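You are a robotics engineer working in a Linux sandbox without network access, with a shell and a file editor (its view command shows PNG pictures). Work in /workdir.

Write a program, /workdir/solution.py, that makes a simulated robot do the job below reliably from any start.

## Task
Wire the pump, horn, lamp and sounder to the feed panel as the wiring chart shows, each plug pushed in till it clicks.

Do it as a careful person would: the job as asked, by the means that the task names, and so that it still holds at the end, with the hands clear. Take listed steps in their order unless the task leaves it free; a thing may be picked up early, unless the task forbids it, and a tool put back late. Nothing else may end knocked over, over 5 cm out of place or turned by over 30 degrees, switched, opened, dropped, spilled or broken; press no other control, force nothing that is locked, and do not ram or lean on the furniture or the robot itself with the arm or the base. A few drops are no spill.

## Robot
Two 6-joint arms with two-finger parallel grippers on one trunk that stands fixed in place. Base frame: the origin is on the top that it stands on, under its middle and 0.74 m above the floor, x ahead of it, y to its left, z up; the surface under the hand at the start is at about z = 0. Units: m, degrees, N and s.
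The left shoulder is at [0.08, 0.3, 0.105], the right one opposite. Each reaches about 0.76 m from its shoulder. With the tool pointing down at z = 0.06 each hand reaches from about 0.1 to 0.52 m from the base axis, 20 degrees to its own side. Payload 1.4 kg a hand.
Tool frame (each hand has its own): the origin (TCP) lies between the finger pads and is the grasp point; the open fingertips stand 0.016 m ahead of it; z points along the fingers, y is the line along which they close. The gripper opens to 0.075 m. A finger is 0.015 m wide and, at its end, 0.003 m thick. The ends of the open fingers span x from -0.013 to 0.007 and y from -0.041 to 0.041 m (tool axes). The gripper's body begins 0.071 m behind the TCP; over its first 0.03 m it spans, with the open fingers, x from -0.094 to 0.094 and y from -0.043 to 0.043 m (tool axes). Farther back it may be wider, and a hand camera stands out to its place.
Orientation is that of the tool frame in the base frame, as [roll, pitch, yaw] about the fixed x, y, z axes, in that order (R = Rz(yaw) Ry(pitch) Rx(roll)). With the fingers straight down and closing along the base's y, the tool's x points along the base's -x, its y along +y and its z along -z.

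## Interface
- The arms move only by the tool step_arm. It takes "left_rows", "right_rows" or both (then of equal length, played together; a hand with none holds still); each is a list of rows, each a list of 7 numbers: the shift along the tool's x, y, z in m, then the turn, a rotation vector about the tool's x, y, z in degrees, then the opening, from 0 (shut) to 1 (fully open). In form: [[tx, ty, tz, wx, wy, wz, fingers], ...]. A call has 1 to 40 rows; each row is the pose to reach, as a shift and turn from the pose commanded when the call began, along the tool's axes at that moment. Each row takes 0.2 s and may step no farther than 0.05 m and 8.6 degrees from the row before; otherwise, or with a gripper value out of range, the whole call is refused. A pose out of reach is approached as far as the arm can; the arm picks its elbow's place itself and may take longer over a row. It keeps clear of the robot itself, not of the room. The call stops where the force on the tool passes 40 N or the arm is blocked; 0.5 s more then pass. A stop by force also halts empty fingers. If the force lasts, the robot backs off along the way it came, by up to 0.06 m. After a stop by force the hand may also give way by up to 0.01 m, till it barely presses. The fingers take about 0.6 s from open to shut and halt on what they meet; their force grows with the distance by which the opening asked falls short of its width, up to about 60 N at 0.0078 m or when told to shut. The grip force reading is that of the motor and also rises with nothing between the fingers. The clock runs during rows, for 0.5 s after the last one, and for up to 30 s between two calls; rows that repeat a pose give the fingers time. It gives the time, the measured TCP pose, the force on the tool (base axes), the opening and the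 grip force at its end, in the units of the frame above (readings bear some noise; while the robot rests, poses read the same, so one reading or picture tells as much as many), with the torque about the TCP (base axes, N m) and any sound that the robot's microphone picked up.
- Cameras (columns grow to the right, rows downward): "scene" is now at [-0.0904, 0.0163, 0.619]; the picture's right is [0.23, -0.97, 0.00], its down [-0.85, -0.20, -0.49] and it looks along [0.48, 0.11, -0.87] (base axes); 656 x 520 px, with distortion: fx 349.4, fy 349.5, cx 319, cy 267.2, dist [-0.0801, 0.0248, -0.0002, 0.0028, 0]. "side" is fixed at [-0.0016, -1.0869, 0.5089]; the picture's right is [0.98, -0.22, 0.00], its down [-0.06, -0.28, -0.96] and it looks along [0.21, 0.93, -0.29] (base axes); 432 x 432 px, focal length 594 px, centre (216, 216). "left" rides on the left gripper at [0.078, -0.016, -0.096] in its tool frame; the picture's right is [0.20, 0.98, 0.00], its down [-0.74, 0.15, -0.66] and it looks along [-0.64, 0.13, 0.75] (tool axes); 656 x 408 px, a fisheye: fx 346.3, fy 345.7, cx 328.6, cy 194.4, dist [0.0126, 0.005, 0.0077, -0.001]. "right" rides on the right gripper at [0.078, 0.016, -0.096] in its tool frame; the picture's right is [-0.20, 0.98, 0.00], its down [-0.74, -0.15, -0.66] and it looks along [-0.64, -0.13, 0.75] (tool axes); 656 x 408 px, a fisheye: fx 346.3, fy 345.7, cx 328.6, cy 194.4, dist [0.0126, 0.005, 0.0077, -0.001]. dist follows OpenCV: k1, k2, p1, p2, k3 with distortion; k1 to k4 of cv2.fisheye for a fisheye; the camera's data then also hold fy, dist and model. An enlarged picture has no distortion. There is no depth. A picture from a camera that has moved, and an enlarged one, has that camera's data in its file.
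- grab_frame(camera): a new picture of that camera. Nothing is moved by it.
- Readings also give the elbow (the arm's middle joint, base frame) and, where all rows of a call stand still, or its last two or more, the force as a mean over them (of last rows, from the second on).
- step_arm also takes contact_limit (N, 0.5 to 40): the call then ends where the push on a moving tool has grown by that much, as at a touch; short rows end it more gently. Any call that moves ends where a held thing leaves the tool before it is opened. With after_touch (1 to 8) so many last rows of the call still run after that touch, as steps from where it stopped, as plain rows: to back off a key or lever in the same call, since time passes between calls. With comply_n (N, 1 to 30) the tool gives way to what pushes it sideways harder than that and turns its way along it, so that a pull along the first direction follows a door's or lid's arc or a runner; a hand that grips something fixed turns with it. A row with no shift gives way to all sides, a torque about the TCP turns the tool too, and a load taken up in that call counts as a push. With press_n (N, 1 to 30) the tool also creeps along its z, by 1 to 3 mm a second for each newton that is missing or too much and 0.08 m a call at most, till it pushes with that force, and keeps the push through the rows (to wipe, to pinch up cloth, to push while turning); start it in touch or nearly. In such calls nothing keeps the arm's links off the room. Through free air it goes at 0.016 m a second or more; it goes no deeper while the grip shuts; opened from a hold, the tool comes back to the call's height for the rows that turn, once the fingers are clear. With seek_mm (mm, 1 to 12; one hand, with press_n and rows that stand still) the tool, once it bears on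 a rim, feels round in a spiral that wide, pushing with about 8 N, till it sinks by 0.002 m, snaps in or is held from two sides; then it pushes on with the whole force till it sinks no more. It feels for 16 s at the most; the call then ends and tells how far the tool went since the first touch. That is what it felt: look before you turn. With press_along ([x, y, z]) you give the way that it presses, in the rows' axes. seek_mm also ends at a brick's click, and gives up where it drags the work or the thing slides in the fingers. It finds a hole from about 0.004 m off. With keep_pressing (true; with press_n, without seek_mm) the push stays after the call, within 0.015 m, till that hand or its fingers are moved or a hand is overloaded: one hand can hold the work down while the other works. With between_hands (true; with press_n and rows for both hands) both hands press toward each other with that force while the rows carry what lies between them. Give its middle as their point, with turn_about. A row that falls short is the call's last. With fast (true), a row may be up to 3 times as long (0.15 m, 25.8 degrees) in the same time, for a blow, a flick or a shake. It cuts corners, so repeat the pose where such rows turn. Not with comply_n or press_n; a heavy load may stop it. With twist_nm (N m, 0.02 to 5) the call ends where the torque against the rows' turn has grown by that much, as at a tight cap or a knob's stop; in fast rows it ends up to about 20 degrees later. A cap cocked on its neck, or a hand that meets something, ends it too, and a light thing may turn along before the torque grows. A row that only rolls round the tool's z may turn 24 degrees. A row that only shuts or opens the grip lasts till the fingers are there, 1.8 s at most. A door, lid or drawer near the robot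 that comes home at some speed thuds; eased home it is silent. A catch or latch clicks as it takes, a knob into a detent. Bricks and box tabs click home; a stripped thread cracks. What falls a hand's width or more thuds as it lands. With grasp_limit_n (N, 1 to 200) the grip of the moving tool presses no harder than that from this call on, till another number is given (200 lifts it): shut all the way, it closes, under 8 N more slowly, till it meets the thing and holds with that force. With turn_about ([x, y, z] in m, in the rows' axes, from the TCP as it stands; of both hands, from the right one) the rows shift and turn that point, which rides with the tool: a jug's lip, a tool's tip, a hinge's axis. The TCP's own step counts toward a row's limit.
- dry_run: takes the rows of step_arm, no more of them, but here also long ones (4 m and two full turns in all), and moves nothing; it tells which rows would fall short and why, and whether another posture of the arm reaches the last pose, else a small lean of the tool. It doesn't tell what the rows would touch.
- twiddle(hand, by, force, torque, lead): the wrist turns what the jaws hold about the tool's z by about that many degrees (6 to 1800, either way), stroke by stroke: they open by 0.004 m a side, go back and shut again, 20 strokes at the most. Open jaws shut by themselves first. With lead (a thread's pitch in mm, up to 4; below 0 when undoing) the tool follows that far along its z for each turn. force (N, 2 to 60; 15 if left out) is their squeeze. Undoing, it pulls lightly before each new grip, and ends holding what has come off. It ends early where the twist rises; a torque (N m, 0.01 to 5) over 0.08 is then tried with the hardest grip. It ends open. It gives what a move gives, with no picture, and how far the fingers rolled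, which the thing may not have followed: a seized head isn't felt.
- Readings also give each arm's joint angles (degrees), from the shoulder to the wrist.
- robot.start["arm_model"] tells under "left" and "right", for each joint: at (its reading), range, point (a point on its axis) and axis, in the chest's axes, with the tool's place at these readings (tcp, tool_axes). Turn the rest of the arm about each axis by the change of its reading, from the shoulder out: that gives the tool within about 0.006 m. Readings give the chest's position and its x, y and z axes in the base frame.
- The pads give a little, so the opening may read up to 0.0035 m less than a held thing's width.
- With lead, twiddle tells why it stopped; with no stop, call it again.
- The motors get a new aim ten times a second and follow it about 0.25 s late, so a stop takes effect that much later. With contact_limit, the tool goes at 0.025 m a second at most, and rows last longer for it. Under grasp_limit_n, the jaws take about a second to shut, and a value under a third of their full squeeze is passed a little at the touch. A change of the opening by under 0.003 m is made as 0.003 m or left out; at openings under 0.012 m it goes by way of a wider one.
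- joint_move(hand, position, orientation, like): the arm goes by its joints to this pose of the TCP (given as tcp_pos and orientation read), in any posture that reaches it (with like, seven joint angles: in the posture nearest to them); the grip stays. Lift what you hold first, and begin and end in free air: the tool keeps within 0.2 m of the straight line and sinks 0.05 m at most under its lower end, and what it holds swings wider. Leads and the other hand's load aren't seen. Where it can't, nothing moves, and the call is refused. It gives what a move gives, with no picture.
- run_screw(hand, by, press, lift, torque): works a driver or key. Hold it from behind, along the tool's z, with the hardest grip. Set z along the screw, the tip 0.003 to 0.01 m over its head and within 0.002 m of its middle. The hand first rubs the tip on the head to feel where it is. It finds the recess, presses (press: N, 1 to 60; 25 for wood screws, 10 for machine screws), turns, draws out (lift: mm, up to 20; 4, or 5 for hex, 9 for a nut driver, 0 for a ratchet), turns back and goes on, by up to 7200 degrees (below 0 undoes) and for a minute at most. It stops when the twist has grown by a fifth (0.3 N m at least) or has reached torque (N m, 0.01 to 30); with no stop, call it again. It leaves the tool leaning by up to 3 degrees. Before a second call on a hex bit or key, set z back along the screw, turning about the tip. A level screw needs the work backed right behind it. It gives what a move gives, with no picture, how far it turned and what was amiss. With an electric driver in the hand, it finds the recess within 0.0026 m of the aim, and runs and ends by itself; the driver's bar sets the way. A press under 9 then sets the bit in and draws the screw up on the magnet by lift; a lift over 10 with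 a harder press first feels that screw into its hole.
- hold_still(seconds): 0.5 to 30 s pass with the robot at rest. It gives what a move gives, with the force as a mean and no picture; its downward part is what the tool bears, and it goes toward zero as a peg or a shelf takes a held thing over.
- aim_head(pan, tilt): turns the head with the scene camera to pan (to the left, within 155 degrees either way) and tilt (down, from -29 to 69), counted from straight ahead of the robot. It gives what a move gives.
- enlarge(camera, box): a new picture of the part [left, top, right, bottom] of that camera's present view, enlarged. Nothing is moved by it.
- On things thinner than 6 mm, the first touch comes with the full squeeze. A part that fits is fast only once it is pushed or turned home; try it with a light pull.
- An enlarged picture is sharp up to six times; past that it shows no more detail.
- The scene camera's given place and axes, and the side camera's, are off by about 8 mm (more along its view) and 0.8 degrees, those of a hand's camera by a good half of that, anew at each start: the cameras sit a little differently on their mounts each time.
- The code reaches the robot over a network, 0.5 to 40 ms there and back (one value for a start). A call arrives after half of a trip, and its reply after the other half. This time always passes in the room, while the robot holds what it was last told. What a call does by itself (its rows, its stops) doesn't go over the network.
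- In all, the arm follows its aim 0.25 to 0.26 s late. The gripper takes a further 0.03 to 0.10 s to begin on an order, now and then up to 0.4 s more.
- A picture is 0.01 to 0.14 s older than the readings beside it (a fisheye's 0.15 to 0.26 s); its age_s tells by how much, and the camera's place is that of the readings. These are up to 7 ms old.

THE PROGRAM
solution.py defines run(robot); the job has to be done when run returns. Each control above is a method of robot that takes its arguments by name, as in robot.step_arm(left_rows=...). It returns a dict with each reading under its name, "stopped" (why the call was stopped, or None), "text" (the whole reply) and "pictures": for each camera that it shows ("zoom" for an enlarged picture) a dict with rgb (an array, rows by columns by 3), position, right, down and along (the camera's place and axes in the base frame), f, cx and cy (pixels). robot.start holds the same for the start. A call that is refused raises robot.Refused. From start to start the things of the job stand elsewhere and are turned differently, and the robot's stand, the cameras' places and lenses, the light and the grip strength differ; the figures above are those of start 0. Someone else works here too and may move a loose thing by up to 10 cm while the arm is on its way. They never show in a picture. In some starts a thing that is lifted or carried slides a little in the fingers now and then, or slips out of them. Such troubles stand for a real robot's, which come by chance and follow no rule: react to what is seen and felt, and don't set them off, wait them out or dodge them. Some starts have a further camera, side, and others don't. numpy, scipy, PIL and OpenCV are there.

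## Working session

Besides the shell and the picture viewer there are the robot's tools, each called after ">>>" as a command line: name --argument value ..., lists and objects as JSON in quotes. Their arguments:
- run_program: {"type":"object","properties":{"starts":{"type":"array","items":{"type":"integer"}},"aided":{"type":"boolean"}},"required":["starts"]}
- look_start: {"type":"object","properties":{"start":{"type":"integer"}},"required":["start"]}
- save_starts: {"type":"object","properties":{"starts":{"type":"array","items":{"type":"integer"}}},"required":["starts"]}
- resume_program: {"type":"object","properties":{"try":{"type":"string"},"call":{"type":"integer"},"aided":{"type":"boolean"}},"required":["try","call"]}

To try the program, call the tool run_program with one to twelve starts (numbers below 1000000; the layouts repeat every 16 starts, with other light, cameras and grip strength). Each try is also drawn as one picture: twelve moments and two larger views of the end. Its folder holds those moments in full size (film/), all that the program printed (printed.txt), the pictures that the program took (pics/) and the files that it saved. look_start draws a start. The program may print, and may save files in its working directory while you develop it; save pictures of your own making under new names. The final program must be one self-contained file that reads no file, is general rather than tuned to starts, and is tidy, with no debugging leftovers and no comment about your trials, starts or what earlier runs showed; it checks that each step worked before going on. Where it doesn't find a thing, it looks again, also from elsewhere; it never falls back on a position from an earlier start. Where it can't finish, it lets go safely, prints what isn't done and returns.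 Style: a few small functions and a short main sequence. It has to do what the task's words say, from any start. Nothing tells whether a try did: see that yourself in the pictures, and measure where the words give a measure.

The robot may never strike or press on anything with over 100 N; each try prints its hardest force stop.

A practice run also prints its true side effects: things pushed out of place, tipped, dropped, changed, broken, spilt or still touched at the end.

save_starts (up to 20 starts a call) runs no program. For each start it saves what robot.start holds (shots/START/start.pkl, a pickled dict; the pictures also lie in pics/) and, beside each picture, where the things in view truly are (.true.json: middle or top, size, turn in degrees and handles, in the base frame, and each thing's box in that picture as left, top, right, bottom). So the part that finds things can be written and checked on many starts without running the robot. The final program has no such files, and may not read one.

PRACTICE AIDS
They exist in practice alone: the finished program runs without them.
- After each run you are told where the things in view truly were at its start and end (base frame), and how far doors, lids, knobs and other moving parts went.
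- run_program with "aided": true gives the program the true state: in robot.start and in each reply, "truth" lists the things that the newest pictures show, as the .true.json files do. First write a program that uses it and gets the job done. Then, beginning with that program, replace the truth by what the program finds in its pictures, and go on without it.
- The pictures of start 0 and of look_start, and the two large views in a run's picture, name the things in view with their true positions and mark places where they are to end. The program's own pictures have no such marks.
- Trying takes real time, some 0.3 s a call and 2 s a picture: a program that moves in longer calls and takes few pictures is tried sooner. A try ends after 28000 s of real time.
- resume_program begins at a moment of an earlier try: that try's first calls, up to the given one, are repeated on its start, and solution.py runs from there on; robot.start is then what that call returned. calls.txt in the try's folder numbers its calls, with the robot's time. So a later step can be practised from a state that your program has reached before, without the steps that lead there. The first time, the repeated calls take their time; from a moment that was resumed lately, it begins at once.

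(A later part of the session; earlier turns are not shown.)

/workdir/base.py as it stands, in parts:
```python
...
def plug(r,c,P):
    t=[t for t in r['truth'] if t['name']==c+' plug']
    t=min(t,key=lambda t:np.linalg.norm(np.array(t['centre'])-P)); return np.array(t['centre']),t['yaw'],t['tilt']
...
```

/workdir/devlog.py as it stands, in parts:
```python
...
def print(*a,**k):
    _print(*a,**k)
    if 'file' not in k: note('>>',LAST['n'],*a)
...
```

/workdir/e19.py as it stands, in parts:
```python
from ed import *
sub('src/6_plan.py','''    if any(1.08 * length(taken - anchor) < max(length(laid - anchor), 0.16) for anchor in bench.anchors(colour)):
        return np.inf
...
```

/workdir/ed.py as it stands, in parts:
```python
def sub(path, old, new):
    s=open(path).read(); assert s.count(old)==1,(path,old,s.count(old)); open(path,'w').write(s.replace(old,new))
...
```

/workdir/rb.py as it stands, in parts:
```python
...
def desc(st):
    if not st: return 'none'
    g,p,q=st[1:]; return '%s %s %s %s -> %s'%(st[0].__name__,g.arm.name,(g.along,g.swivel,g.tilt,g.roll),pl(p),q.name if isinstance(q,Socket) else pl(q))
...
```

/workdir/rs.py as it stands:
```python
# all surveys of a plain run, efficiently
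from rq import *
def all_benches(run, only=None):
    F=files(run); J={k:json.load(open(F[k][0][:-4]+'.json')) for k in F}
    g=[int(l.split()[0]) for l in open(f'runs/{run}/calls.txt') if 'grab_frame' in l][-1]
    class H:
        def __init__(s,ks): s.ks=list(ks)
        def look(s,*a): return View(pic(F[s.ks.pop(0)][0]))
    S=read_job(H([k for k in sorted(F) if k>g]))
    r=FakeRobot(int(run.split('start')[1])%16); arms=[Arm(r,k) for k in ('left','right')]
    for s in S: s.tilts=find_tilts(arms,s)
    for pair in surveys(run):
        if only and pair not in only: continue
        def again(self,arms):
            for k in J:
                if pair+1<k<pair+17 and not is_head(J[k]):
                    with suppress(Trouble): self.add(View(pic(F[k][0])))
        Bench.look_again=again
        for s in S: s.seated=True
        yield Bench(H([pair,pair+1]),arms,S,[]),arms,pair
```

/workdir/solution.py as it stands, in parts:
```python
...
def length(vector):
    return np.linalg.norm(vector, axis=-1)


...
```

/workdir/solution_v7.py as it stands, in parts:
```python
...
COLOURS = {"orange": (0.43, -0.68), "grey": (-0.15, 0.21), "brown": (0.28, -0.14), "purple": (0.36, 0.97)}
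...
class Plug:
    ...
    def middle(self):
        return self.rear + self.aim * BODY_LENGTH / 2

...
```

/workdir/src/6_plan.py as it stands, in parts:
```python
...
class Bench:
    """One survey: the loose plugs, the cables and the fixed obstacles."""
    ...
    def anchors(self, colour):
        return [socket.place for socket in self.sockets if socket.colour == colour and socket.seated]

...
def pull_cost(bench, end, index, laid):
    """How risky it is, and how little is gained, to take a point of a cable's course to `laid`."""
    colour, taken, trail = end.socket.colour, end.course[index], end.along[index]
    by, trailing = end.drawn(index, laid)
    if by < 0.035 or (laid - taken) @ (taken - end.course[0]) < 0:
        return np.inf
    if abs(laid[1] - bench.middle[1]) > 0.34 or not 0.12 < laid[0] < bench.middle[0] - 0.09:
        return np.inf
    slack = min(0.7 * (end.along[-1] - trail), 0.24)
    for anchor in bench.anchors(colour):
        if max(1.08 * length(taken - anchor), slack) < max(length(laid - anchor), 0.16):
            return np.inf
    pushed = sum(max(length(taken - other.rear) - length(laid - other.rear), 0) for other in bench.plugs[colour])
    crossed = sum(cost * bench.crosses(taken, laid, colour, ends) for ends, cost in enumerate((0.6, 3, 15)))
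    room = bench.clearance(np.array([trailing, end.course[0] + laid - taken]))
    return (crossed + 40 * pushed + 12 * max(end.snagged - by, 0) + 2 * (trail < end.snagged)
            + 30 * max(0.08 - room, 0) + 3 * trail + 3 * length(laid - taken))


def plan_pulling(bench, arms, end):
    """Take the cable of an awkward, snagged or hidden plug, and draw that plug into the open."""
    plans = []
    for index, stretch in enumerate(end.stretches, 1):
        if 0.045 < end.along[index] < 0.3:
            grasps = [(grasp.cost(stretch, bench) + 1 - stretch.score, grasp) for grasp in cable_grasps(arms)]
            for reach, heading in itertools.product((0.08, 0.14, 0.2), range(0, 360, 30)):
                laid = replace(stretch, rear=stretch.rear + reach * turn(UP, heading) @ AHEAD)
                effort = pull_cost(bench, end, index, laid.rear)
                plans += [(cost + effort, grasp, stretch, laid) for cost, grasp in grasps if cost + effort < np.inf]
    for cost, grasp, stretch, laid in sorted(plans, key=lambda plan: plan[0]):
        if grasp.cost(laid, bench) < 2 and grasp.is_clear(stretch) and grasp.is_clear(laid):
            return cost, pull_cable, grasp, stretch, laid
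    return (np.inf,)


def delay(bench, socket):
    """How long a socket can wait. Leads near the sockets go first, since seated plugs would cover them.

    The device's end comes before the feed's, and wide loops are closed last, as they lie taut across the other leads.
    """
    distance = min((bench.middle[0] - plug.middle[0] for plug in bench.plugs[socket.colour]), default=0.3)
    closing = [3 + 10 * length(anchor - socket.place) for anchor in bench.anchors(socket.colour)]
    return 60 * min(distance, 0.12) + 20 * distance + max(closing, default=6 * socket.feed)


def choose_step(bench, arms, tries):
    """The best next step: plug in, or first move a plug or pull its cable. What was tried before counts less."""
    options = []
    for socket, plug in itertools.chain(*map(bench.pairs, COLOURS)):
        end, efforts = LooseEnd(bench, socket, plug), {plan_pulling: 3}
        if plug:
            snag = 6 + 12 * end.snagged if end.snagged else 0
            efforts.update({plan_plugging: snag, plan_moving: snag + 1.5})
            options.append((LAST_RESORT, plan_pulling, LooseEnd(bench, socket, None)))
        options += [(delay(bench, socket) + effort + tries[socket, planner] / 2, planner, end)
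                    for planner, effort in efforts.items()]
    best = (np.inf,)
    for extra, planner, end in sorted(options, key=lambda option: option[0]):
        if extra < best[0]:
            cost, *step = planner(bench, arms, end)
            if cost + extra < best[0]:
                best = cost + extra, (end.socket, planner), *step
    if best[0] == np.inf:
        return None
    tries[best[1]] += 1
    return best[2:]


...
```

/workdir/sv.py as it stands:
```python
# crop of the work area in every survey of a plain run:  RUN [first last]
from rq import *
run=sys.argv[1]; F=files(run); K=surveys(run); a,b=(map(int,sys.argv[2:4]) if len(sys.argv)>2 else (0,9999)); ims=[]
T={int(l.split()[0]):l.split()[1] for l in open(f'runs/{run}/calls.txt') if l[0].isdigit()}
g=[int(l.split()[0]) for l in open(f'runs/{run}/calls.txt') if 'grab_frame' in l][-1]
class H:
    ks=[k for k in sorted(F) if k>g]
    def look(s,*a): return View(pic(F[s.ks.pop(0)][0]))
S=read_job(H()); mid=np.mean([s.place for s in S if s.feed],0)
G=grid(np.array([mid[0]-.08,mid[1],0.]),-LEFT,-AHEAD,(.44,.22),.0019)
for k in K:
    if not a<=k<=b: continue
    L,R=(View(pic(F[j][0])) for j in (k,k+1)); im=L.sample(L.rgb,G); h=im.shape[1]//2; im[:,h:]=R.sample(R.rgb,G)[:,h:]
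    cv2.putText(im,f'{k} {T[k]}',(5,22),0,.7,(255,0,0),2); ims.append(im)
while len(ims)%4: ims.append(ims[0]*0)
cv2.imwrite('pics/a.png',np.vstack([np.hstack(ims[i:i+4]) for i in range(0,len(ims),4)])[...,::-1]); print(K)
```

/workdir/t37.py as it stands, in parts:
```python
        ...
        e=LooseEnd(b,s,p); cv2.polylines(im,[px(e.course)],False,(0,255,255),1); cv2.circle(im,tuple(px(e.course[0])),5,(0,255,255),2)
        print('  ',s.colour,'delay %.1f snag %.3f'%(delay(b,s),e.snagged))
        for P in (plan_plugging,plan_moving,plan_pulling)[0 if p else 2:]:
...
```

View /workdir/pics/a.png

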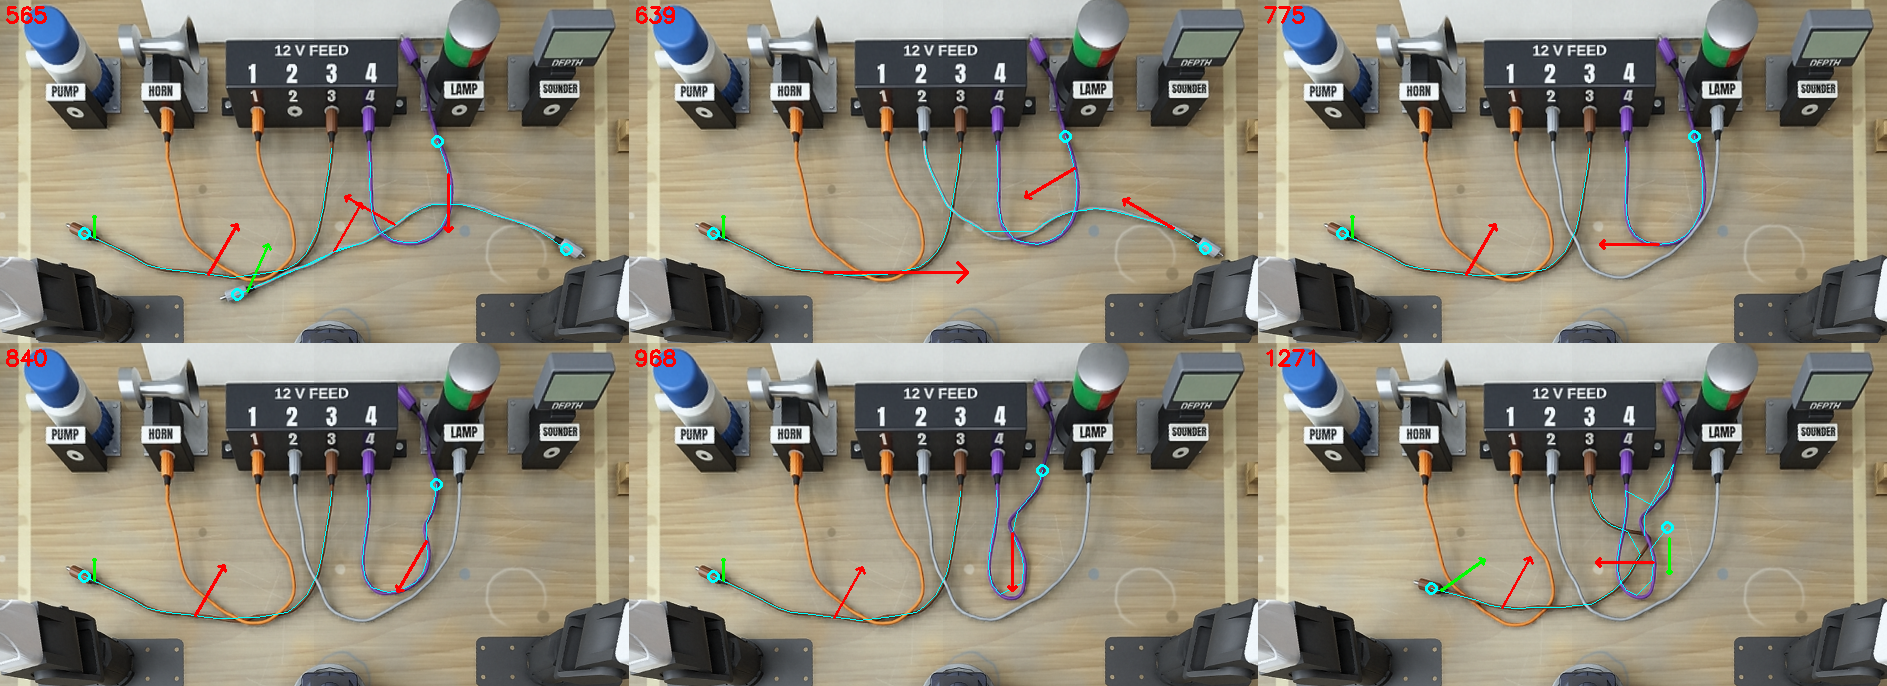

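```bash
cd /workdir; cat devlog.py; cat do.sh; sed -n 1,200p src/2_arm.py; grep -n "def calibrate" -A22 src/5_fit.py; sed -n 560,570p runs/032_start136/calls.txt | cut -c1-200
```

```text
# ================= dev logging (not part of the final program)
import pickle, traceback, time as _time
np.set_printoptions(precision=1,suppress=True,linewidth=200)
T0=_time.time(); LOG=[]; LAST={'n':0}; OUT=open('dev.txt','w')
def note(*a): print(*a,file=OUT,flush=True)
def vd(v):
    d=dict(v.__dict__); d['rgb']=cv2.imencode('.png',d['rgb'])[1]; return d
def true_plug(col,near):
    T=[t for t in LAST.get('truth') or [] if t['name']==col+' plug']
    if not T: return None
    t=dict(min(T,key=lambda t:length(np.array(t['centre'])-near)))
    lead=[l for l in LAST['truth'] if l['name']==col+' lead']
    t['dir']=bearing(t['centre']-min(np.array(lead[0]['corners']),key=lambda c:length(c-t['centre']))) if lead else np.nan
    return t
class Spy:
    def __init__(s,r): s.r=r; s.start=r.start; s.Refused=r.Refused; s.n=0
    def __getattr__(s,k):
        def f(**kw):
            r=getattr(s.r,k)(**kw); s.n+=1; LAST['n']=s.n; LAST['truth']=r.get('truth',LAST.get('truth'))
            h=[l for l in r['text'].splitlines() if 'heard' in l]
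            if h or r.get('stopped'): note('   #',s.n,h,r.get('stopped'))
            if k=='dry_run' and 'every row' not in r['text']: LAST['dry']=LAST.get('dry',0)+1; LOG.append(('dry',s.n,r['text']))
            if k=='step_arm': LOG.append(('step',s.n,kw,{a:b for a,b in r.items() if a not in('pictures','text')}))
            return r
        return f
_fp,_fr,_fs,_cs,_ph,_run,_gr,_sp=fit_plug,fit_ring,find_skew,choose_step,push_home,run,get_ready,Bench.shows_plug
def fit_plug(view,guess,shifts,sway):
    p=_fp(view,guess,shifts,sway); t=true_plug(guess.colour,p.middle)
    LOG.append(('plug',LAST['n'],vd(view),guess.__dict__,shifts,sway,p.__dict__,t))
    note('  fit',LAST['n'],guess.colour,'%.2f'%p.score,'moved',(p.rear-guess.rear)*1e3,'hd %.1f pitch %.1f'%(bearing(p.aim),np.degrees(np.arcsin(p.aim[2]))),
         *(('| est-true',(p.rear+0.014*p.aim-t['centre'])*1e3,'%.0f'%t['dir'],t['tilt']-90) if t else ()))
    return p
def fit_ring(view,guess,across,deep):
    c,v=_fr(view,guess,across,deep); LOG.append(('ring',LAST['n'],vd(view),guess,across,deep,c,v))
    note('  ring',LAST['n'],'%.2f'%v,'moved',(c-guess)*1e3,'at',c*1e3); return c,v
def find_skew(view):
    R=_fs(view); LOG.append(('skew',LAST['n'],vd(view),R)); note('  skew',LAST['n'],Rotation.from_matrix(R).as_rotvec(degrees=True)); return R
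def choose_step(bench,arms,tries):
    LOG.append(('bench',LAST['n'],[vd(v) for v,m in bench.views],[dict(s.__dict__,tilts={a.name:t for a,t in s.tilts.items()}) for s in bench.sockets],[(a.eye.copy(),a.offset.copy()) for a in arms],{(k[0].name,k[1].__name__):v for k,v in tries.items() if isinstance(k,tuple)})); save()
    LOG.append(('failures',LAST['n'],[f.__dict__ for f in bench.failures]))
    t=_time.time(); st=_cs(bench,arms,tries)
    if not st: note('>>',LAST['n'],'NO STEP'); return st
    g,p,q=st[1:]
    note('DO',LAST['n'],st[0].__name__,p.colour,g.arm.name,(g.along,g.swivel,g.tilt,g.roll),p.middle*1e3,'%.0f'%bearing(p.aim),'->',*((q.name,) if isinstance(q,Socket) else (q.middle*1e3,'%.0f'%bearing(q.aim))),'%.0fs dry-%d T%.0f'%(_time.time()-t,LAST.get('dry',0),_time.time()-T0)); return st
def push_home(arm,held,ring,steps):
    n=LAST['n']; ok=_ph(arm,held,ring,steps); LOG.append(('push',n,LAST['n'],ok,held.colour)); note('  PUSH',n,LAST['n']-n-1,ok); return ok
_mg,_cp=measure_gap,choose_pressing
FORCE=False; FORCED=set()
def measure_gap(head,socket):
    g=_mg(head,socket); t=true_plug(socket.colour,socket.place)
    note('GAP',LAST['n'],socket.name,socket.colour,'%.1f'%(g*1e3),t and t['centre']); return g
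def choose_pressing(bench,tries):
    st=_cp(bench,tries)
    if not st and FORCE and len(FORCED)<1:
        s=bench.sockets[np.random.default_rng().choice([k for k in range(8) if k not in FORCED])]; FORCED.add(bench.sockets.index(s)); g=s.gap; s.gap=.0014
        st=_cp(bench,tries); s.gap=g
        if not st: note('>>',LAST['n'],'NO PRESS GRASP',s.name)
    if st: g,p=st[1:]; note('DO',LAST['n'],'press_in',p.colour,g.arm.name,(g.along,g.swivel,g.tilt,g.roll),p.middle*1e3)
    save(); return st
def get_ready(robot,head,arms):
    S=_gr(robot,head,arms); note([(s.colour[0],(s.place*1e3).round()) for s in S],[a.offset*1e3 for a in arms],[''.join('%s%d'%(a.name[0],t) for a,t in s.tilts.items()) for s in S]); return S
def _shows(self,s):
    r=_sp(self,s)
    if not r: note('  NOT SHOWN',s.name,s.colour)
    return r
Bench.shows_plug=_shows
_print=print
def print(*a,**k):
    _print(*a,**k)
    if 'file' not in k: note('>>',LAST['n'],*a)
def save(): pickle.dump(LOG,open('log.pkl','wb'))
def run(robot):
    try: _run(Spy(robot))
    except Exception: traceback.print_exc()
    save()
#!/bin/bash
for r in "$@"; do echo "== $r"; grep -E "^(DO|>>|  PUSH|  NOT)|pop|stopp|thud" runs/$r/dev.txt | sed -E 's/the device of row /D/; s/0\.0055, //; s/\.[0-9]? +/ /g; s/ +/ /g; s/ 7\.?4?\]/]/g; s/Starting afresh: //' | awk '{ if ($1=="PUSH") printf " P%s%s", $3, ($4=="True"?"":"!"); else printf "\n%s", $0 } END {print ""}' | cut -c1-150; done
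# ---------------------------------------------------------------- the arms

def in_short_steps(poses):
    """The same way, with poses added wherever a step is too long for one row."""
    steps = [poses[0][:2]]
    for goal, goal_axes, *_ in poses[1:]:
        tip, axes = steps[-1]
        rotation = cv2.Rodrigues(goal_axes @ axes.T)[0]
        count = int(max(length(goal - tip) / 0.04, np.degrees(length(rotation.T)[0]) / 7.5)) + 1
        steps += [(tip + share * (goal - tip), cv2.Rodrigues(share * rotation)[0] @ axes)
                  for share in np.arange(1, count + 1) / count]
    return steps


class Arm:
    """One arm with its kinematics and its camera. A pose is the place of TIP and the tool's axes."""

    def __init__(self, robot, name):
        self.robot, self.name, self.reading = robot, name, robot.start
        model, chest = robot.start["arm_model"][name], np.array(robot.start["chest axes"])
        self.moving = np.ptp(model["range"], axis=1) > 0
        self.rest = np.radians(model["at"])[self.moving]
        self.limits = np.radians(model["range"])[self.moving].T
        self.pivots = np.array(model["point"])[self.moving] @ chest + robot.start["chest position"]
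        self.spindles = unit(np.array(model["axis"])[self.moving] @ chest)
        self.rest_axes = Rotation.from_matrix((np.array(model["tool_axes"]) @ chest).T).as_matrix()
        self.rest_tip = np.array(model["tcp"]) @ chest + robot.start["chest position"] + self.rest_axes @ TIP
        self.frame = robot.start["pictures"][name]
        self.eye = (self.frame["position"] - self.tip) @ self.axes
        self.eye_axes = self.axes.T @ camera_axes(self.frame)
        self.offset, self.skew, self.heard = np.zeros(3), np.eye(3), ""
        self.opening = min(self.gap / FULL_GAP, 1)

    @property
    def joints(self):
        return np.radians(self.reading[self.name + "_joint angles"])[self.moving]

    @property
    def axes(self):
        return Rotation.from_euler("xyz", self.reading[self.name + "_orientation"], degrees=True).as_matrix()

    @property
    def true_axes(self):
        return self.skew @ self.axes

    @property
    def tip(self):
        return self.reading[self.name + "_tcp_pos"] + self.axes @ TIP

    @property
    def gap(self):
        return self.reading[self.name + "_finger_gap"]

    @property
    def force(self):
        return self.reading[self.name + "_contact_force"]

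    def forward(self, joints):
        """The pose at these joint angles, and its Jacobian."""
        axes, shift, spindles, pivots = np.eye(3), np.zeros(3), [], []
        for spindle, pivot, angle in zip(self.spindles, self.pivots, joints - self.rest):
            spindles.append(axes @ spindle)
            pivots.append(axes @ pivot + shift)
            axes = axes @ cv2.Rodrigues(spindle * angle)[0]
            shift = pivots[-1] - axes @ pivot
        tip = axes @ self.rest_tip + shift
        return tip, axes @ self.rest_axes, np.hstack([np.cross(spindles, tip - pivots), spindles]).T

    def solve(self, tip, axes, margin=0):
        """Joint angles for a pose that stay `margin` degrees inside their limits, or None."""
        joints = self.rest.copy()
        joints[0] = np.radians(bearing(tip - 0.2 * axes[:, 2] - self.pivots[0])) * self.spindles[0, 2]
        joints[5] = np.radians((bearing(-axes[:, 0]) - np.degrees(joints[0]) * self.spindles[0, 2] + 180) % 360 - 180)
        joints[5] *= self.spindles[5, 2]
        weights = np.array([1, 1, 1, 0.2, 0.2, 0.2])
        for _ in range(30):
            at, held, jacobian = self.forward(joints)
            error = np.r_[tip - at, cv2.Rodrigues(axes @ held.T)[0][:, 0]]
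            if np.abs(error).max() < 1e-4:
                room = min((joints - self.limits[0]).min(), (self.limits[1] - joints).min())
                return joints if room > np.radians(margin) else None
            scaled = jacobian * weights[:, None]
            change = np.linalg.solve(scaled.T @ scaled + 1e-4 * np.eye(6), scaled.T @ (error * weights))
            joints = np.clip(joints + change / max(1, np.abs(change).max() / 0.4), *(self.limits + [[-0.2], [0.2]]))
        return None

    def path(self, start, goal, pace=0.03, arch=None):
        """Poses that turn the joints evenly. With `arch`, the fingertips keep to a line that arches by so much."""
        first, last = self.forward(start)[0], self.forward(goal)[0]
        extent = max(np.abs(goal - start).max() * 0.45, length(goal - start) * 0.3, length(last - first))
        poses = []
        for share in np.linspace(0, 1, int((extent + 6 * (arch or 0)) / pace) + 2):
            joints = start + share * (goal - start)
            for _ in range(0 if arch is None else 3):
                at, _, jacobian = self.forward(joints)
                joints[:3] += np.linalg.solve(jacobian[:3, :3], first + share * (last - first) - at)
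            tip, axes, _ = self.forward(joints)
            outward = unit((tip - self.pivots[0]) * (1, 1, 0))
            poses.append((tip + (arch or 0) * np.sin(np.pi * share) * unit(UP + 0.6 * outward), axes))
        return poses

    def rows(self, poses):
        """Poses as the robot takes them. The first stands for the pose commanded now."""
        tcps, axes = [pose[0] - pose[1] @ TIP for pose in poses], [pose[1] for pose in poses]
        turns = Rotation.from_matrix(axes[0].T @ np.array(axes[1:])).as_rotvec(degrees=True)
        for before, rotation in zip(turns, turns[1:]):
            if length(rotation - before) > 180:
                rotation -= 360 * unit(rotation)
        rows = np.c_[(tcps[1:] - tcps[0]) @ axes[0], turns, np.full(len(turns), self.opening)]
        return {self.name + "_rows": rows.tolist()}

    def can_follow(self, poses):
        """Whether these poses are in reach and keep the arm off the robot itself."""
        some = [poses[index] for index in np.unique(np.linspace(0, len(poses) - 1, 41).round().astype(int))]
        return "every row is in reach" in self.robot.dry_run(**self.rows(some))["text"]

    def reaches(self, *poses):
        """Whether the arm can go from READY through these poses, well within its joints' limits."""
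        postures = [self.solve(*pose, margin=5) for pose in poses]
        if any(posture is None for posture in postures):
            return False
        way = self.path(self.joints, READY, 0.09) + self.path(READY, postures[0], 0.06, 0.04)
        return self.can_follow(way + list(poses))

    def play(self, poses):
        poses = in_short_steps(poses)
        for first in range(0, len(poses) - 1, 40):
            self.reading = self.robot.step_arm(**self.rows(poses[first:first + 41]))
            self.heard += "".join(line for line in self.reading["text"].splitlines() if "heard" in line)
            if self.reading["stopped"]:
                raise Trouble(f"the {self.name} arm was stopped: {self.reading['stopped']}")

    def follow(self, path):
        self.play(path + path[-1:] * 2)
        if length(self.tip - path[-1][0]) > 0.025:
            raise Trouble(f"the {self.name} arm fell short of its aim")

    def swing(self, goal):
        self.follow(self.path(self.joints, goal))

    def go(self, tip, axes, pace=0.03):
        """Bring the fingertips to a pose, as straight as the robot's own body allows."""
        goal = self.solve(tip, axes)
        for arch in (0, 0.04, 0.08) if goal is not None else ():
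            path = self.path(self.joints, goal, pace, arch)
            if self.can_follow(path):
                return self.follow(path)
        raise Trouble(f"a pose is out of the {self.name} arm's reach")

    def shift(self, by, pace=0.02):
        """Move the commanded pose without turning it."""
        count = int(length(by) / pace) + 1
        self.play([(self.tip + min(step / count, 1) * by, self.axes) for step in range(count + 2)])

    def settle(self, goal):
        """Shift until the readings put the fingertips at `goal`: the joints' friction makes them lag."""
        for gain in (1, 0.8, 0.8):
            if length(goal - self.tip) > 0.0012:
                self.shift(gain * (goal - self.tip))

    def lower(self, most):
        """Go down by `most`, or until the hand rests lightly on something: then it lags behind or feels it."""
        free = 7
        for height in self.tip[2] - np.arange(0.0025, most + 0.001, 0.0025):
            self.shift(-0.0025 * UP)
            free = min(free, self.force[2])
            if self.tip[2] > height + 0.003 or self.force[2] > max(free, 1) + 6:
                return

    def set_gap(self, gap):
        self.opening = gap / FULL_GAP
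        self.play([(self.tip, self.axes)] * 2)

    def look(self, point, radius):
        """A view of everything within `radius` of a point."""
        local = ((point - self.tip) @ self.true_axes - self.eye) @ self.eye_axes
        across = unit(np.cross([0, 1, 0], local))
        down = np.cross(unit(local), across)
        square = local + radius * np.array([across, -across, down, -down])
        view = View(enlarge(self.robot, self.name, self.frame, square))
        view.eye, view.axes = self.tip + self.true_axes @ self.eye, self.skew @ view.axes
        return view


131:def calibrate_camera(arm):
132-    """Find where the hand's camera truly sits, from how it sees the fingertips."""
133-    arm.opening = 0.8
134-    for swivel in (0, -20, 20):
135-        arm.swing(RAISED + np.radians([swivel, 0, 0, 0, 0, 0]))
136-        view = arm.look(arm.tip, 0.05)
137-        tips = arm.tip + np.outer((-1, 1), arm.axes[:, 1]) * (arm.gap / 2 + 0.0015)
138-        with suppress(Trouble):
139-            seen = find_fingertips(view, arm.axes)
140-            fit = least_squares(lambda error: (view.pixels(tips - arm.axes @ error) - seen).ravel(), np.zeros(3))
141-            if abs(fit.fun).max() < 6 and length(fit.x) < 0.025:
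142-                arm.eye += fit.x
143-                return
144-    raise Trouble(f"the {arm.name} camera does not find the fingertips")
145-
146-
147:def calibrate_reach(arm, sockets):
148-    """Find how the arm's own coordinates differ from the head camera's, from the feed panel's sockets."""
149-    middle = np.mean([socket.place for socket in sockets if socket.feed], 0)
150-    side = np.sign(arm.pivots[0, 1])
151-    for back, aside in ((0.11, 0.05), (0.09, 0.09), (0.12, 0.02)):
152-        with suppress(Trouble):
153-            arm.go(middle + (-back, side * aside, 0.095), tool_axes(0, 30))
154-            view = arm.look(middle, 0.13)
155-            row = feed_row(find_rings(view, middle, (0.14, 0.06)))
156-            scale = 3 * FEED_PITCH / length(row[0] - row[-1])
157-            arm.offset = view.eye + scale * (row.mean(0) - view.eye) - middle
158-            return
159-    raise Trouble(f"the {arm.name} camera does not find the feed panel")
160-
161-
560 939.6 s step_arm
561 941.7 s step_arm
562 941.7 s dry_run
563 946.3 s step_arm
564 952.6 s step_arm
565 952.6 s enlarge
566 952.7 s enlarge
567 962.6 s step_arm
568 968.4 s step_arm
569 968.4 s enlarge
570 977.0 s step_arm
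```

```bash
cd /workdir; cat > e20.py <<'EOF'
from ed import *
sub('src/6_plan.py','''def delay(bench, socket):
    """How long a socket can wait. Leads near the sockets go first, since seated plugs would cover them.
''','''def delay(bench, end):
    """How long a loose end can wait. Leads near the sockets go first, since seated plugs would cover them.
''')
sub('src/6_plan.py','''    distance = min((bench.middle[0] - plug.middle[0] for plug in bench.plugs[socket.colour]), default=0.3)
''','''    socket = end.socket
    distance = bench.middle[0] - max([end.course[0, 0]] + [plug.middle[0] for plug in bench.plugs[socket.colour]])
''')
sub('src/6_plan.py','delay(bench, socket) + effort','delay(bench, end) + effort')
EOF
python3 e20.py; ./mk.sh; sed -i 's/delay(b,s)/delay(b,e)/' t37.py; cp solution_v7.py prog7.py
cat > t39.py <<'EOF'
# where does the new planner decide otherwise than v7?
from rs import *
import prog7, types
def as7(b):
    c=prog7.Bench.__new__(prog7.Bench); c.__dict__=b.__dict__; return c
for run in sys.argv[1:]:
  try:
    for b,arms,k in all_benches(run):
        if all(s.seated for s in b.sockets): continue
        new=prog.choose_step(b,arms,Counter())
        hidden=any(p is None for s,p in itertools.chain(*map(b.pairs,COLOURS)))
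        if not hidden and new and new[0].__name__!='pull_cable': continue
        old=prog7.choose_step(as7(b),arms,Counter())
        d=lambda st: desc(st) if st and st[0].__name__!='plug_in' else st and 'plug_in %s %s'%(pl(st[2]),st[3].name)
        if d(new)!=d(old): print(run,k,'hidden' if hidden else '','\n    old',d(old),'\n    new',d(new),flush=True)
    print('.',run,flush=True)
  except Exception as x: print(run,'ERR',repr(x),flush=True)
EOF
(grep -v 136 l.txt | head -17 | OMP_NUM_THREADS=1 nohup xargs python3 t39.py > t39a.out 2>&1 &) ; (grep -v 136 l.txt | tail -18 | OMP_NUM_THREADS=1 nohup xargs python3 t39.py > t39b.out 2>&1 &) ; sleep 45; cat t39a.out t39b.out
```

```text
(no output)
```

>>> run_program --starts '[136]'

```text
start 136: the program ran to its end; ended at 951 s after 682 calls; force stops 0; side effects: none; picture: runs/033_start136/film.png
truly, at the start (base frame, m): orange lead middle [0.249, -0.018, 0.005]; orange plug middle [0.299, 0.22, 0.007], turned -7.0 degrees; orange plug middle [0.195, -0.256, 0.007], turned 170.0 degrees; grey lead middle [0.12, -0.098, 0.003]; grey plug middle [0.113, 0.147, 0.008], turned 2.0 degrees; grey plug middle [0.128, -0.343, 0.008], turned -178.0 degrees; brown lead middle [0.261, 0.055, 0.007]; brown plug middle [0.251, 0.298, 0.007], turned -173.0 degrees; brown plug middle [0.261, -0.188, 0.007], turned 1.0 degrees; purple lead middle [0.226, 0.148, 0.005]; purple plug middle [0.172, 0.387, 0.007], turned -167.0 degrees; purple plug middle [0.293, -0.087, 0.008], turned 32.0 degrees; yellow fuse middle [0.31, -0.415, 0.022], turned -90.0 degrees; red fuse middle [0.31, -0.455, 0.022], turned -90.0 degrees; blue fuse middle [0.31, -0.495, 0.022], turned -90.0 degrees; fuse rack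 middle [0.31, -0.495, 0.011], turned 0.0 degrees
truly, at the end (base frame, m): orange lead middle [0.196, 0.116, 0.018]; orange plug middle [0.31, 0.21, 0.034], turned -90.0 degrees; orange plug middle [0.31, 0.092, 0.034], turned -89.0 degrees; grey lead middle [0.19, -0.057, 0.015]; grey plug middle [0.31, 0.044, 0.034], turned -94.0 degrees; grey plug middle [0.31, -0.17, 0.034], turned 87.0 degrees; brown lead middle [0.212, 0.16, 0.018]; brown plug middle [0.31, 0.33, 0.034], turned 91.0 degrees; brown plug middle [0.31, -0.004, 0.034], turned 89.0 degrees; purple lead middle [0.193, -0.168, 0.014]; purple plug middle [0.31, -0.052, 0.034], turned 91.0 degrees; purple plug middle [0.31, -0.29, 0.034], turned -88.0 degrees; deck wash pump middle [0.072, 0.78, 0.065], turned -90.0 degrees; new red valve middle [0.025, 0.61, 0.013], turned -90.0 degrees; new blue valve middle [-0.045, 0.61, 0.013], turned -90.0 degrees; green scrap tray middle [0.145, 0.59, 0.013], turned -90.0 degrees
All plugs are seated.
```

```bash
cd /workdir; cat t39a.out t39b.out; python3 sv.py 033_start136
```

```text
. 030_start100
. 030_start101
. 030_start102
030_start103 768  
    old pull_cable left (0, 180, 30, 0) b(203,36,59|1.00) -> b(203,-43,59|1.00) 
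    new pull_cable left (0, 180, 30, 0) b(214,49,54|0.93) -> b(174,-19,54|0.93)
030_start103 856  
    old pull_cable left (0, 180, 30, 0) b(211,44,54|0.99) -> b(211,-35,54|0.99) 
    new pull_cable left (0, 180, 30, 0) b(211,44,54|0.99) -> b(171,-24,54|0.99)
030_start103 945  
    old pull_cable left (0, 180, 30, 0) b(207,41,54|1.00) -> b(207,-38,54|1.00) 
    new pull_cable left (0, 180, 30, 0) b(207,41,54|1.00) -> b(167,-28,54|1.00)
030_start103 1033  
    old pull_cable left (0, 180, 30, 0) b(211,43,54|1.00) -> b(211,-36,54|1.00) 
    new pull_cable left (0, 180, 30, 0) b(211,43,54|1.00) -> b(171,-25,54|1.00)
. 030_start103
. 030_start104
. 030_start105
. 030_start106
. 030_start107
. 030_start108
. 030_start109
030_start110 627  
    old pull_cable right (0, 0, 30, 0) g(183,-114,119|0.97) -> g(223,-45,119|0.97) 
    new pull_cable right (0, 180, 30, 0) g(235,-183,150|0.96) -> g(195,-114,150|0.96)
. 030_start110
. 030_start111
. 031_start112
. 031_start113
. 031_start114
. 031_start115
. 031_start116
. 031_start117
. 031_start118
. 031_start119
. 031_start120
031_start121 448 hidden 
    old pull_cable left (0, 180, 30, 0) p(223,-157,90|1.00) -> p(183,-227,90|1.00) 
    new pull_cable left (0, 180, 30, 0) o(221,-30,90|1.00) -> o(151,90,90|1.00)
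. 031_start121
. 031_start122
. 031_start123
. 032_start124
. 032_start125
. 032_start126
. 032_start127
. 032_start137
. 032_start138
. 032_start139
. 032_start140
. 032_start141
. 032_start142
. 032_start143
[67, 126, 194, 255, 313, 371, 431, 506, 569, 614]
```

View /workdir/pics/a.png

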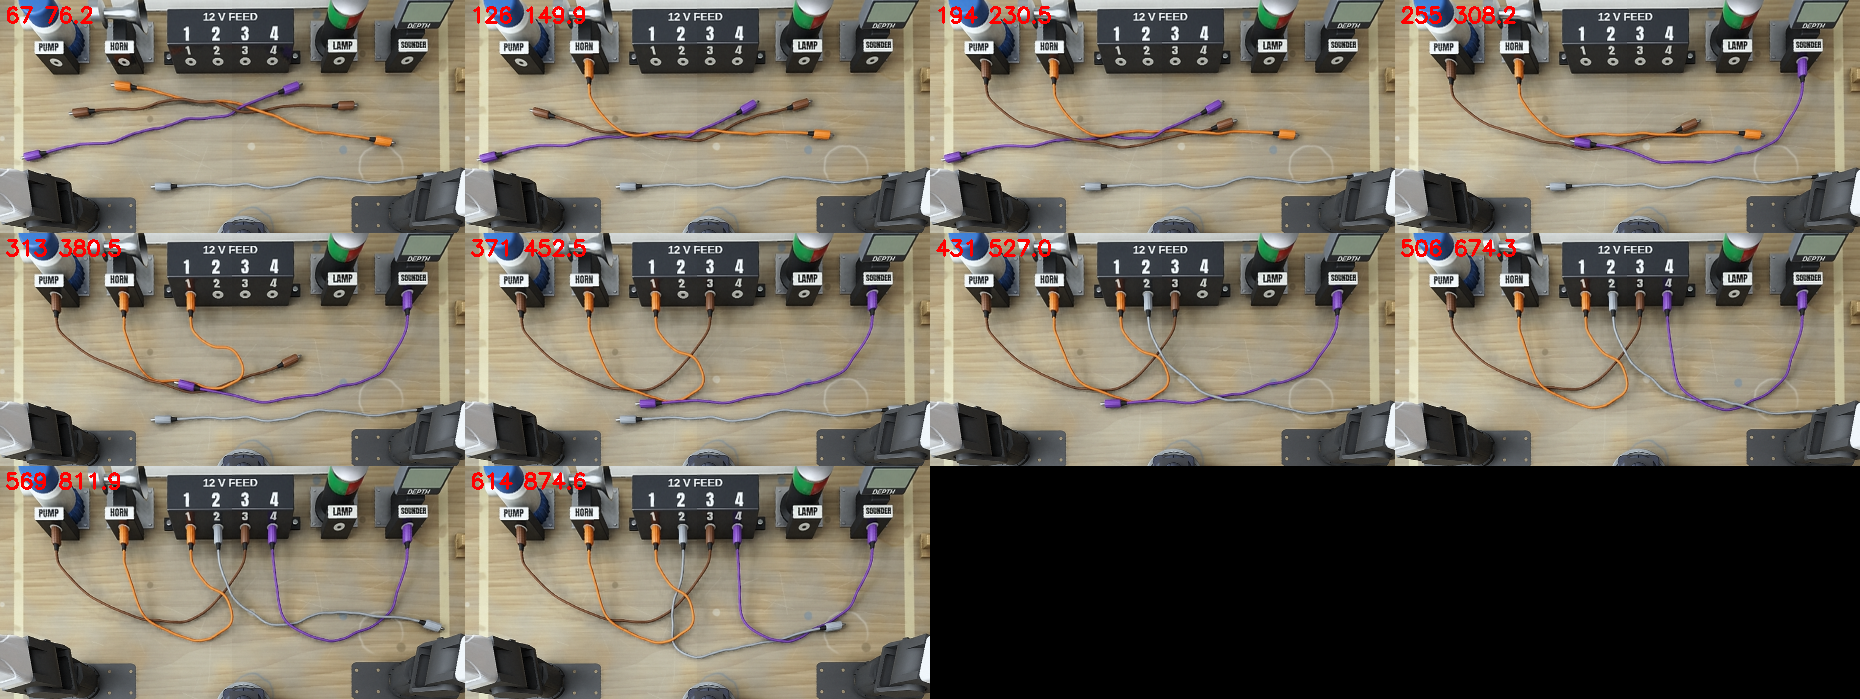

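```bash
cd /workdir; python3 t37.py 031_start121 448 | grep -v inf; cp pics/a.png pics/b1.png; python3 t37.py 030_start103 768 | grep -v inf; cp pics/a.png pics/b2.png; python3 t37.py 030_start110 627 | grep -v inf; python3 - <<'EOF'
import cv2,numpy as np
I=[cv2.imread(f'pics/{n}.png') for n in ('b1','b2','a')]; w=I[0].shape[1]//3
cv2.imwrite('pics/a.png',np.hstack([i[:,:w] for i in I]))
EOF
```

```text
448 [ 0.382 -0.047  0.035] ['g(121,-368,-97|1.00)', 'p(267,36,75|0.88)']
   orange delay 14.3 snag 0.130
      plan_pulling 1.1 pull_cable left (0, 180, 30, 0) o(221,-30,90|1.00) -> o(151,90,90|1.00)
   grey delay 17.6 snag 0.000
      plan_pulling 1.5 pull_cable right (0, 0, 10, 0) g(172,-136,90|1.00) -> g(172,63,90|1.00)
   purple delay 14.6 snag 0.038
      plan_plugging 0.1 plug_in right (0.0055, 0, 35, 0) p(267,36,75|0.88) -> feed 4
      plan_moving 0.1 move_plug right (0.011, 0, 25, 0) p(267,36,75|0.88) -> p(283,-83,75|0.88)
      plan_pulling 2.8 pull_cable left (0, 180, 30, 0) p(223,-135,90|1.00) -> p(183,-205,90|1.00)
768 [0.391 0.015 0.035] ['b(264,112,52|1.00)']
   brown delay 16.1 snag 0.096
      plan_plugging 1.4 plug_in left (0.0055, -20, 35, 0) b(264,112,52|1.00) -> the device of row 3
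      plan_moving 0.1 move_plug left (0.018, 0, 25, 0) b(264,112,52|1.00) -> b(272,138,32|1.00)
      plan_pulling 0.8 pull_cable left (0, 180, 30, 0) b(214,49,54|0.93) -> b(174,-19,54|0.93)
627 [ 0.336 -0.007  0.035] ['g(341,-325,-149|0.44)', 'b(227,-100,-67|0.98)', 'p(141,101,105|0.92)']
   grey delay 4.7 snag 0.000
      plan_pulling 2.6 pull_cable right (0, 180, 30, 0) g(239,-188,156|1.00) -> g(199,-119,156|1.00)
   brown delay 15.0 snag 0.088
      plan_plugging 0.2 plug_in left (0.0055, 0, 35, 0) b(227,-100,-67|0.98) -> feed 3
      plan_moving 0.2 move_plug left (0.004, 0, 25, 0) b(227,-100,-67|0.98) -> b(225,-70,-67|0.98)
      plan_pulling 0.7 pull_cable left (0, 180, 30, 0) b(194,13,108|1.00) -> b(194,93,108|1.00)
   purple delay 16.6 snag 0.000
      plan_plugging 0.1 plug_in right (0.0055, 0, 35, 0) p(141,101,105|0.92) -> feed 4
      plan_moving 0.1 move_plug right (0.004, 0, 25, 0) p(141,101,105|0.92) -> p(256,-48,105|0.92)
      plan_pulling 0.4 pull_cable right (0, 0, 30, 0) p(152,68,102|1.00) -> p(152,-11,102|1.00)
```

View /workdir/pics/a.png

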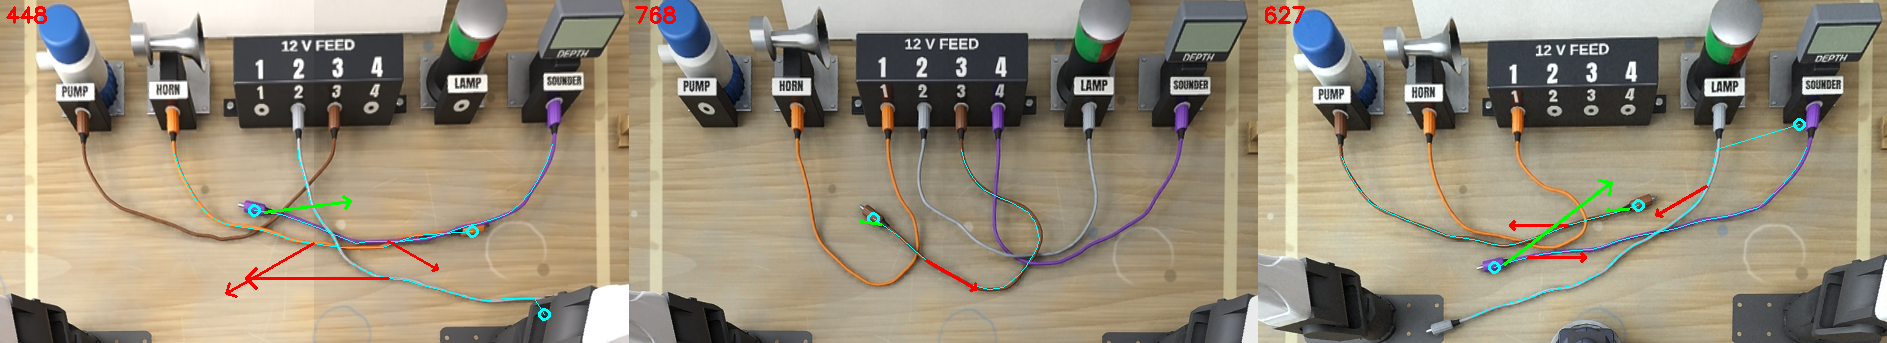

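```bash
cd /workdir; cat > e21.py <<'EOF'
from ed import *
sub('src/6_plan.py','''    slack = min(0.7 * (end.along[-1] - trail), 0.24)
    for anchor in bench.anchors(colour):
''','''    for anchor in bench.anchors(colour):
        slack = min(0.7 * (end.along[length(end.course - anchor).argmin()] - trail), 0.24)
''')
EOF
python3 e21.py; ./mk.sh; python3 t37.py 030_start110 627 | grep -A2 "grey delay"; python3 t37.py 030_start110 627 | grep -A3 "grey delay" | tail -1; python3 t37.py 032_start136 565,840,968 | grep -A1 "purple delay"; python3 t37.py 030_start103 768 | tail -1; diff solution_v7.py solution.py; awk 'length>120' solution.py
```

```text
   grey delay 4.7 snag 0.000
      plan_plugging inf 
      plan_moving inf 
      plan_pulling 7.0 pull_cable right (0, 0, 30, 0) g(183,-116,119|0.89) -> g(223,-47,119|0.89)
   purple delay 6.9 snag 0.000
      plan_pulling 1.0 pull_cable right (0, 0, 30, 0) p(272,-161,12|1.00) -> p(192,-161,12|1.00)
--
   purple delay 6.9 snag 0.000
      plan_pulling 1.6 pull_cable right (0, 0, 30, 0) p(239,-130,12|1.00) -> p(170,-90,12|1.00)
--
   purple delay 5.4 snag 0.000
      plan_pulling 2.1 pull_cable right (0, 0, 30, 0) p(249,-67,24|0.98) -> p(169,-67,24|0.98)
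      plan_pulling 0.8 pull_cable left (0, 180, 30, 0) b(214,49,54|0.93) -> b(174,-19,54|0.93)
1025,1026c1025,1028
<     if any(1.08 * length(taken - anchor) < max(length(laid - anchor), 0.16) for anchor in bench.anchors(colour)):
<         return np.inf
---
>     for anchor in bench.anchors(colour):
>         slack = min(0.7 * (end.along[length(end.course - anchor).argmin()] - trail), 0.24)
>         if max(1.08 * length(taken - anchor), slack) < max(length(laid - anchor), 0.16):
>             return np.inf
1050,1051c1052,1053
< def delay(bench, socket):
<     """How long a socket can wait. Leads near the sockets go first, since seated plugs would cover them.
---
> def delay(bench, end):
>     """How long a loose end can wait. Leads near the sockets go first, since seated plugs would cover them.
1055c1057,1058
<     distance = min((bench.middle[0] - plug.middle[0] for plug in bench.plugs[socket.colour]), default=0.3)
---
>     socket = end.socket
>     distance = bench.middle[0] - max([end.course[0, 0]] + [plug.middle[0] for plug in bench.plugs[socket.colour]])
1069c1072
<         options += [(delay(bench, socket) + effort + tries[socket, planner] / 2, planner, end)
---
>         options += [(delay(bench, end) + effort + tries[socket, planner] / 2, planner, end)
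```

```bash
cd /workdir; cp -r src src_v8; cp solution.py solution_v8.py; python3 -c "import ast;ast.parse(open('solution.py').read())"; grep -c truth solution.py
```

```text
0
```

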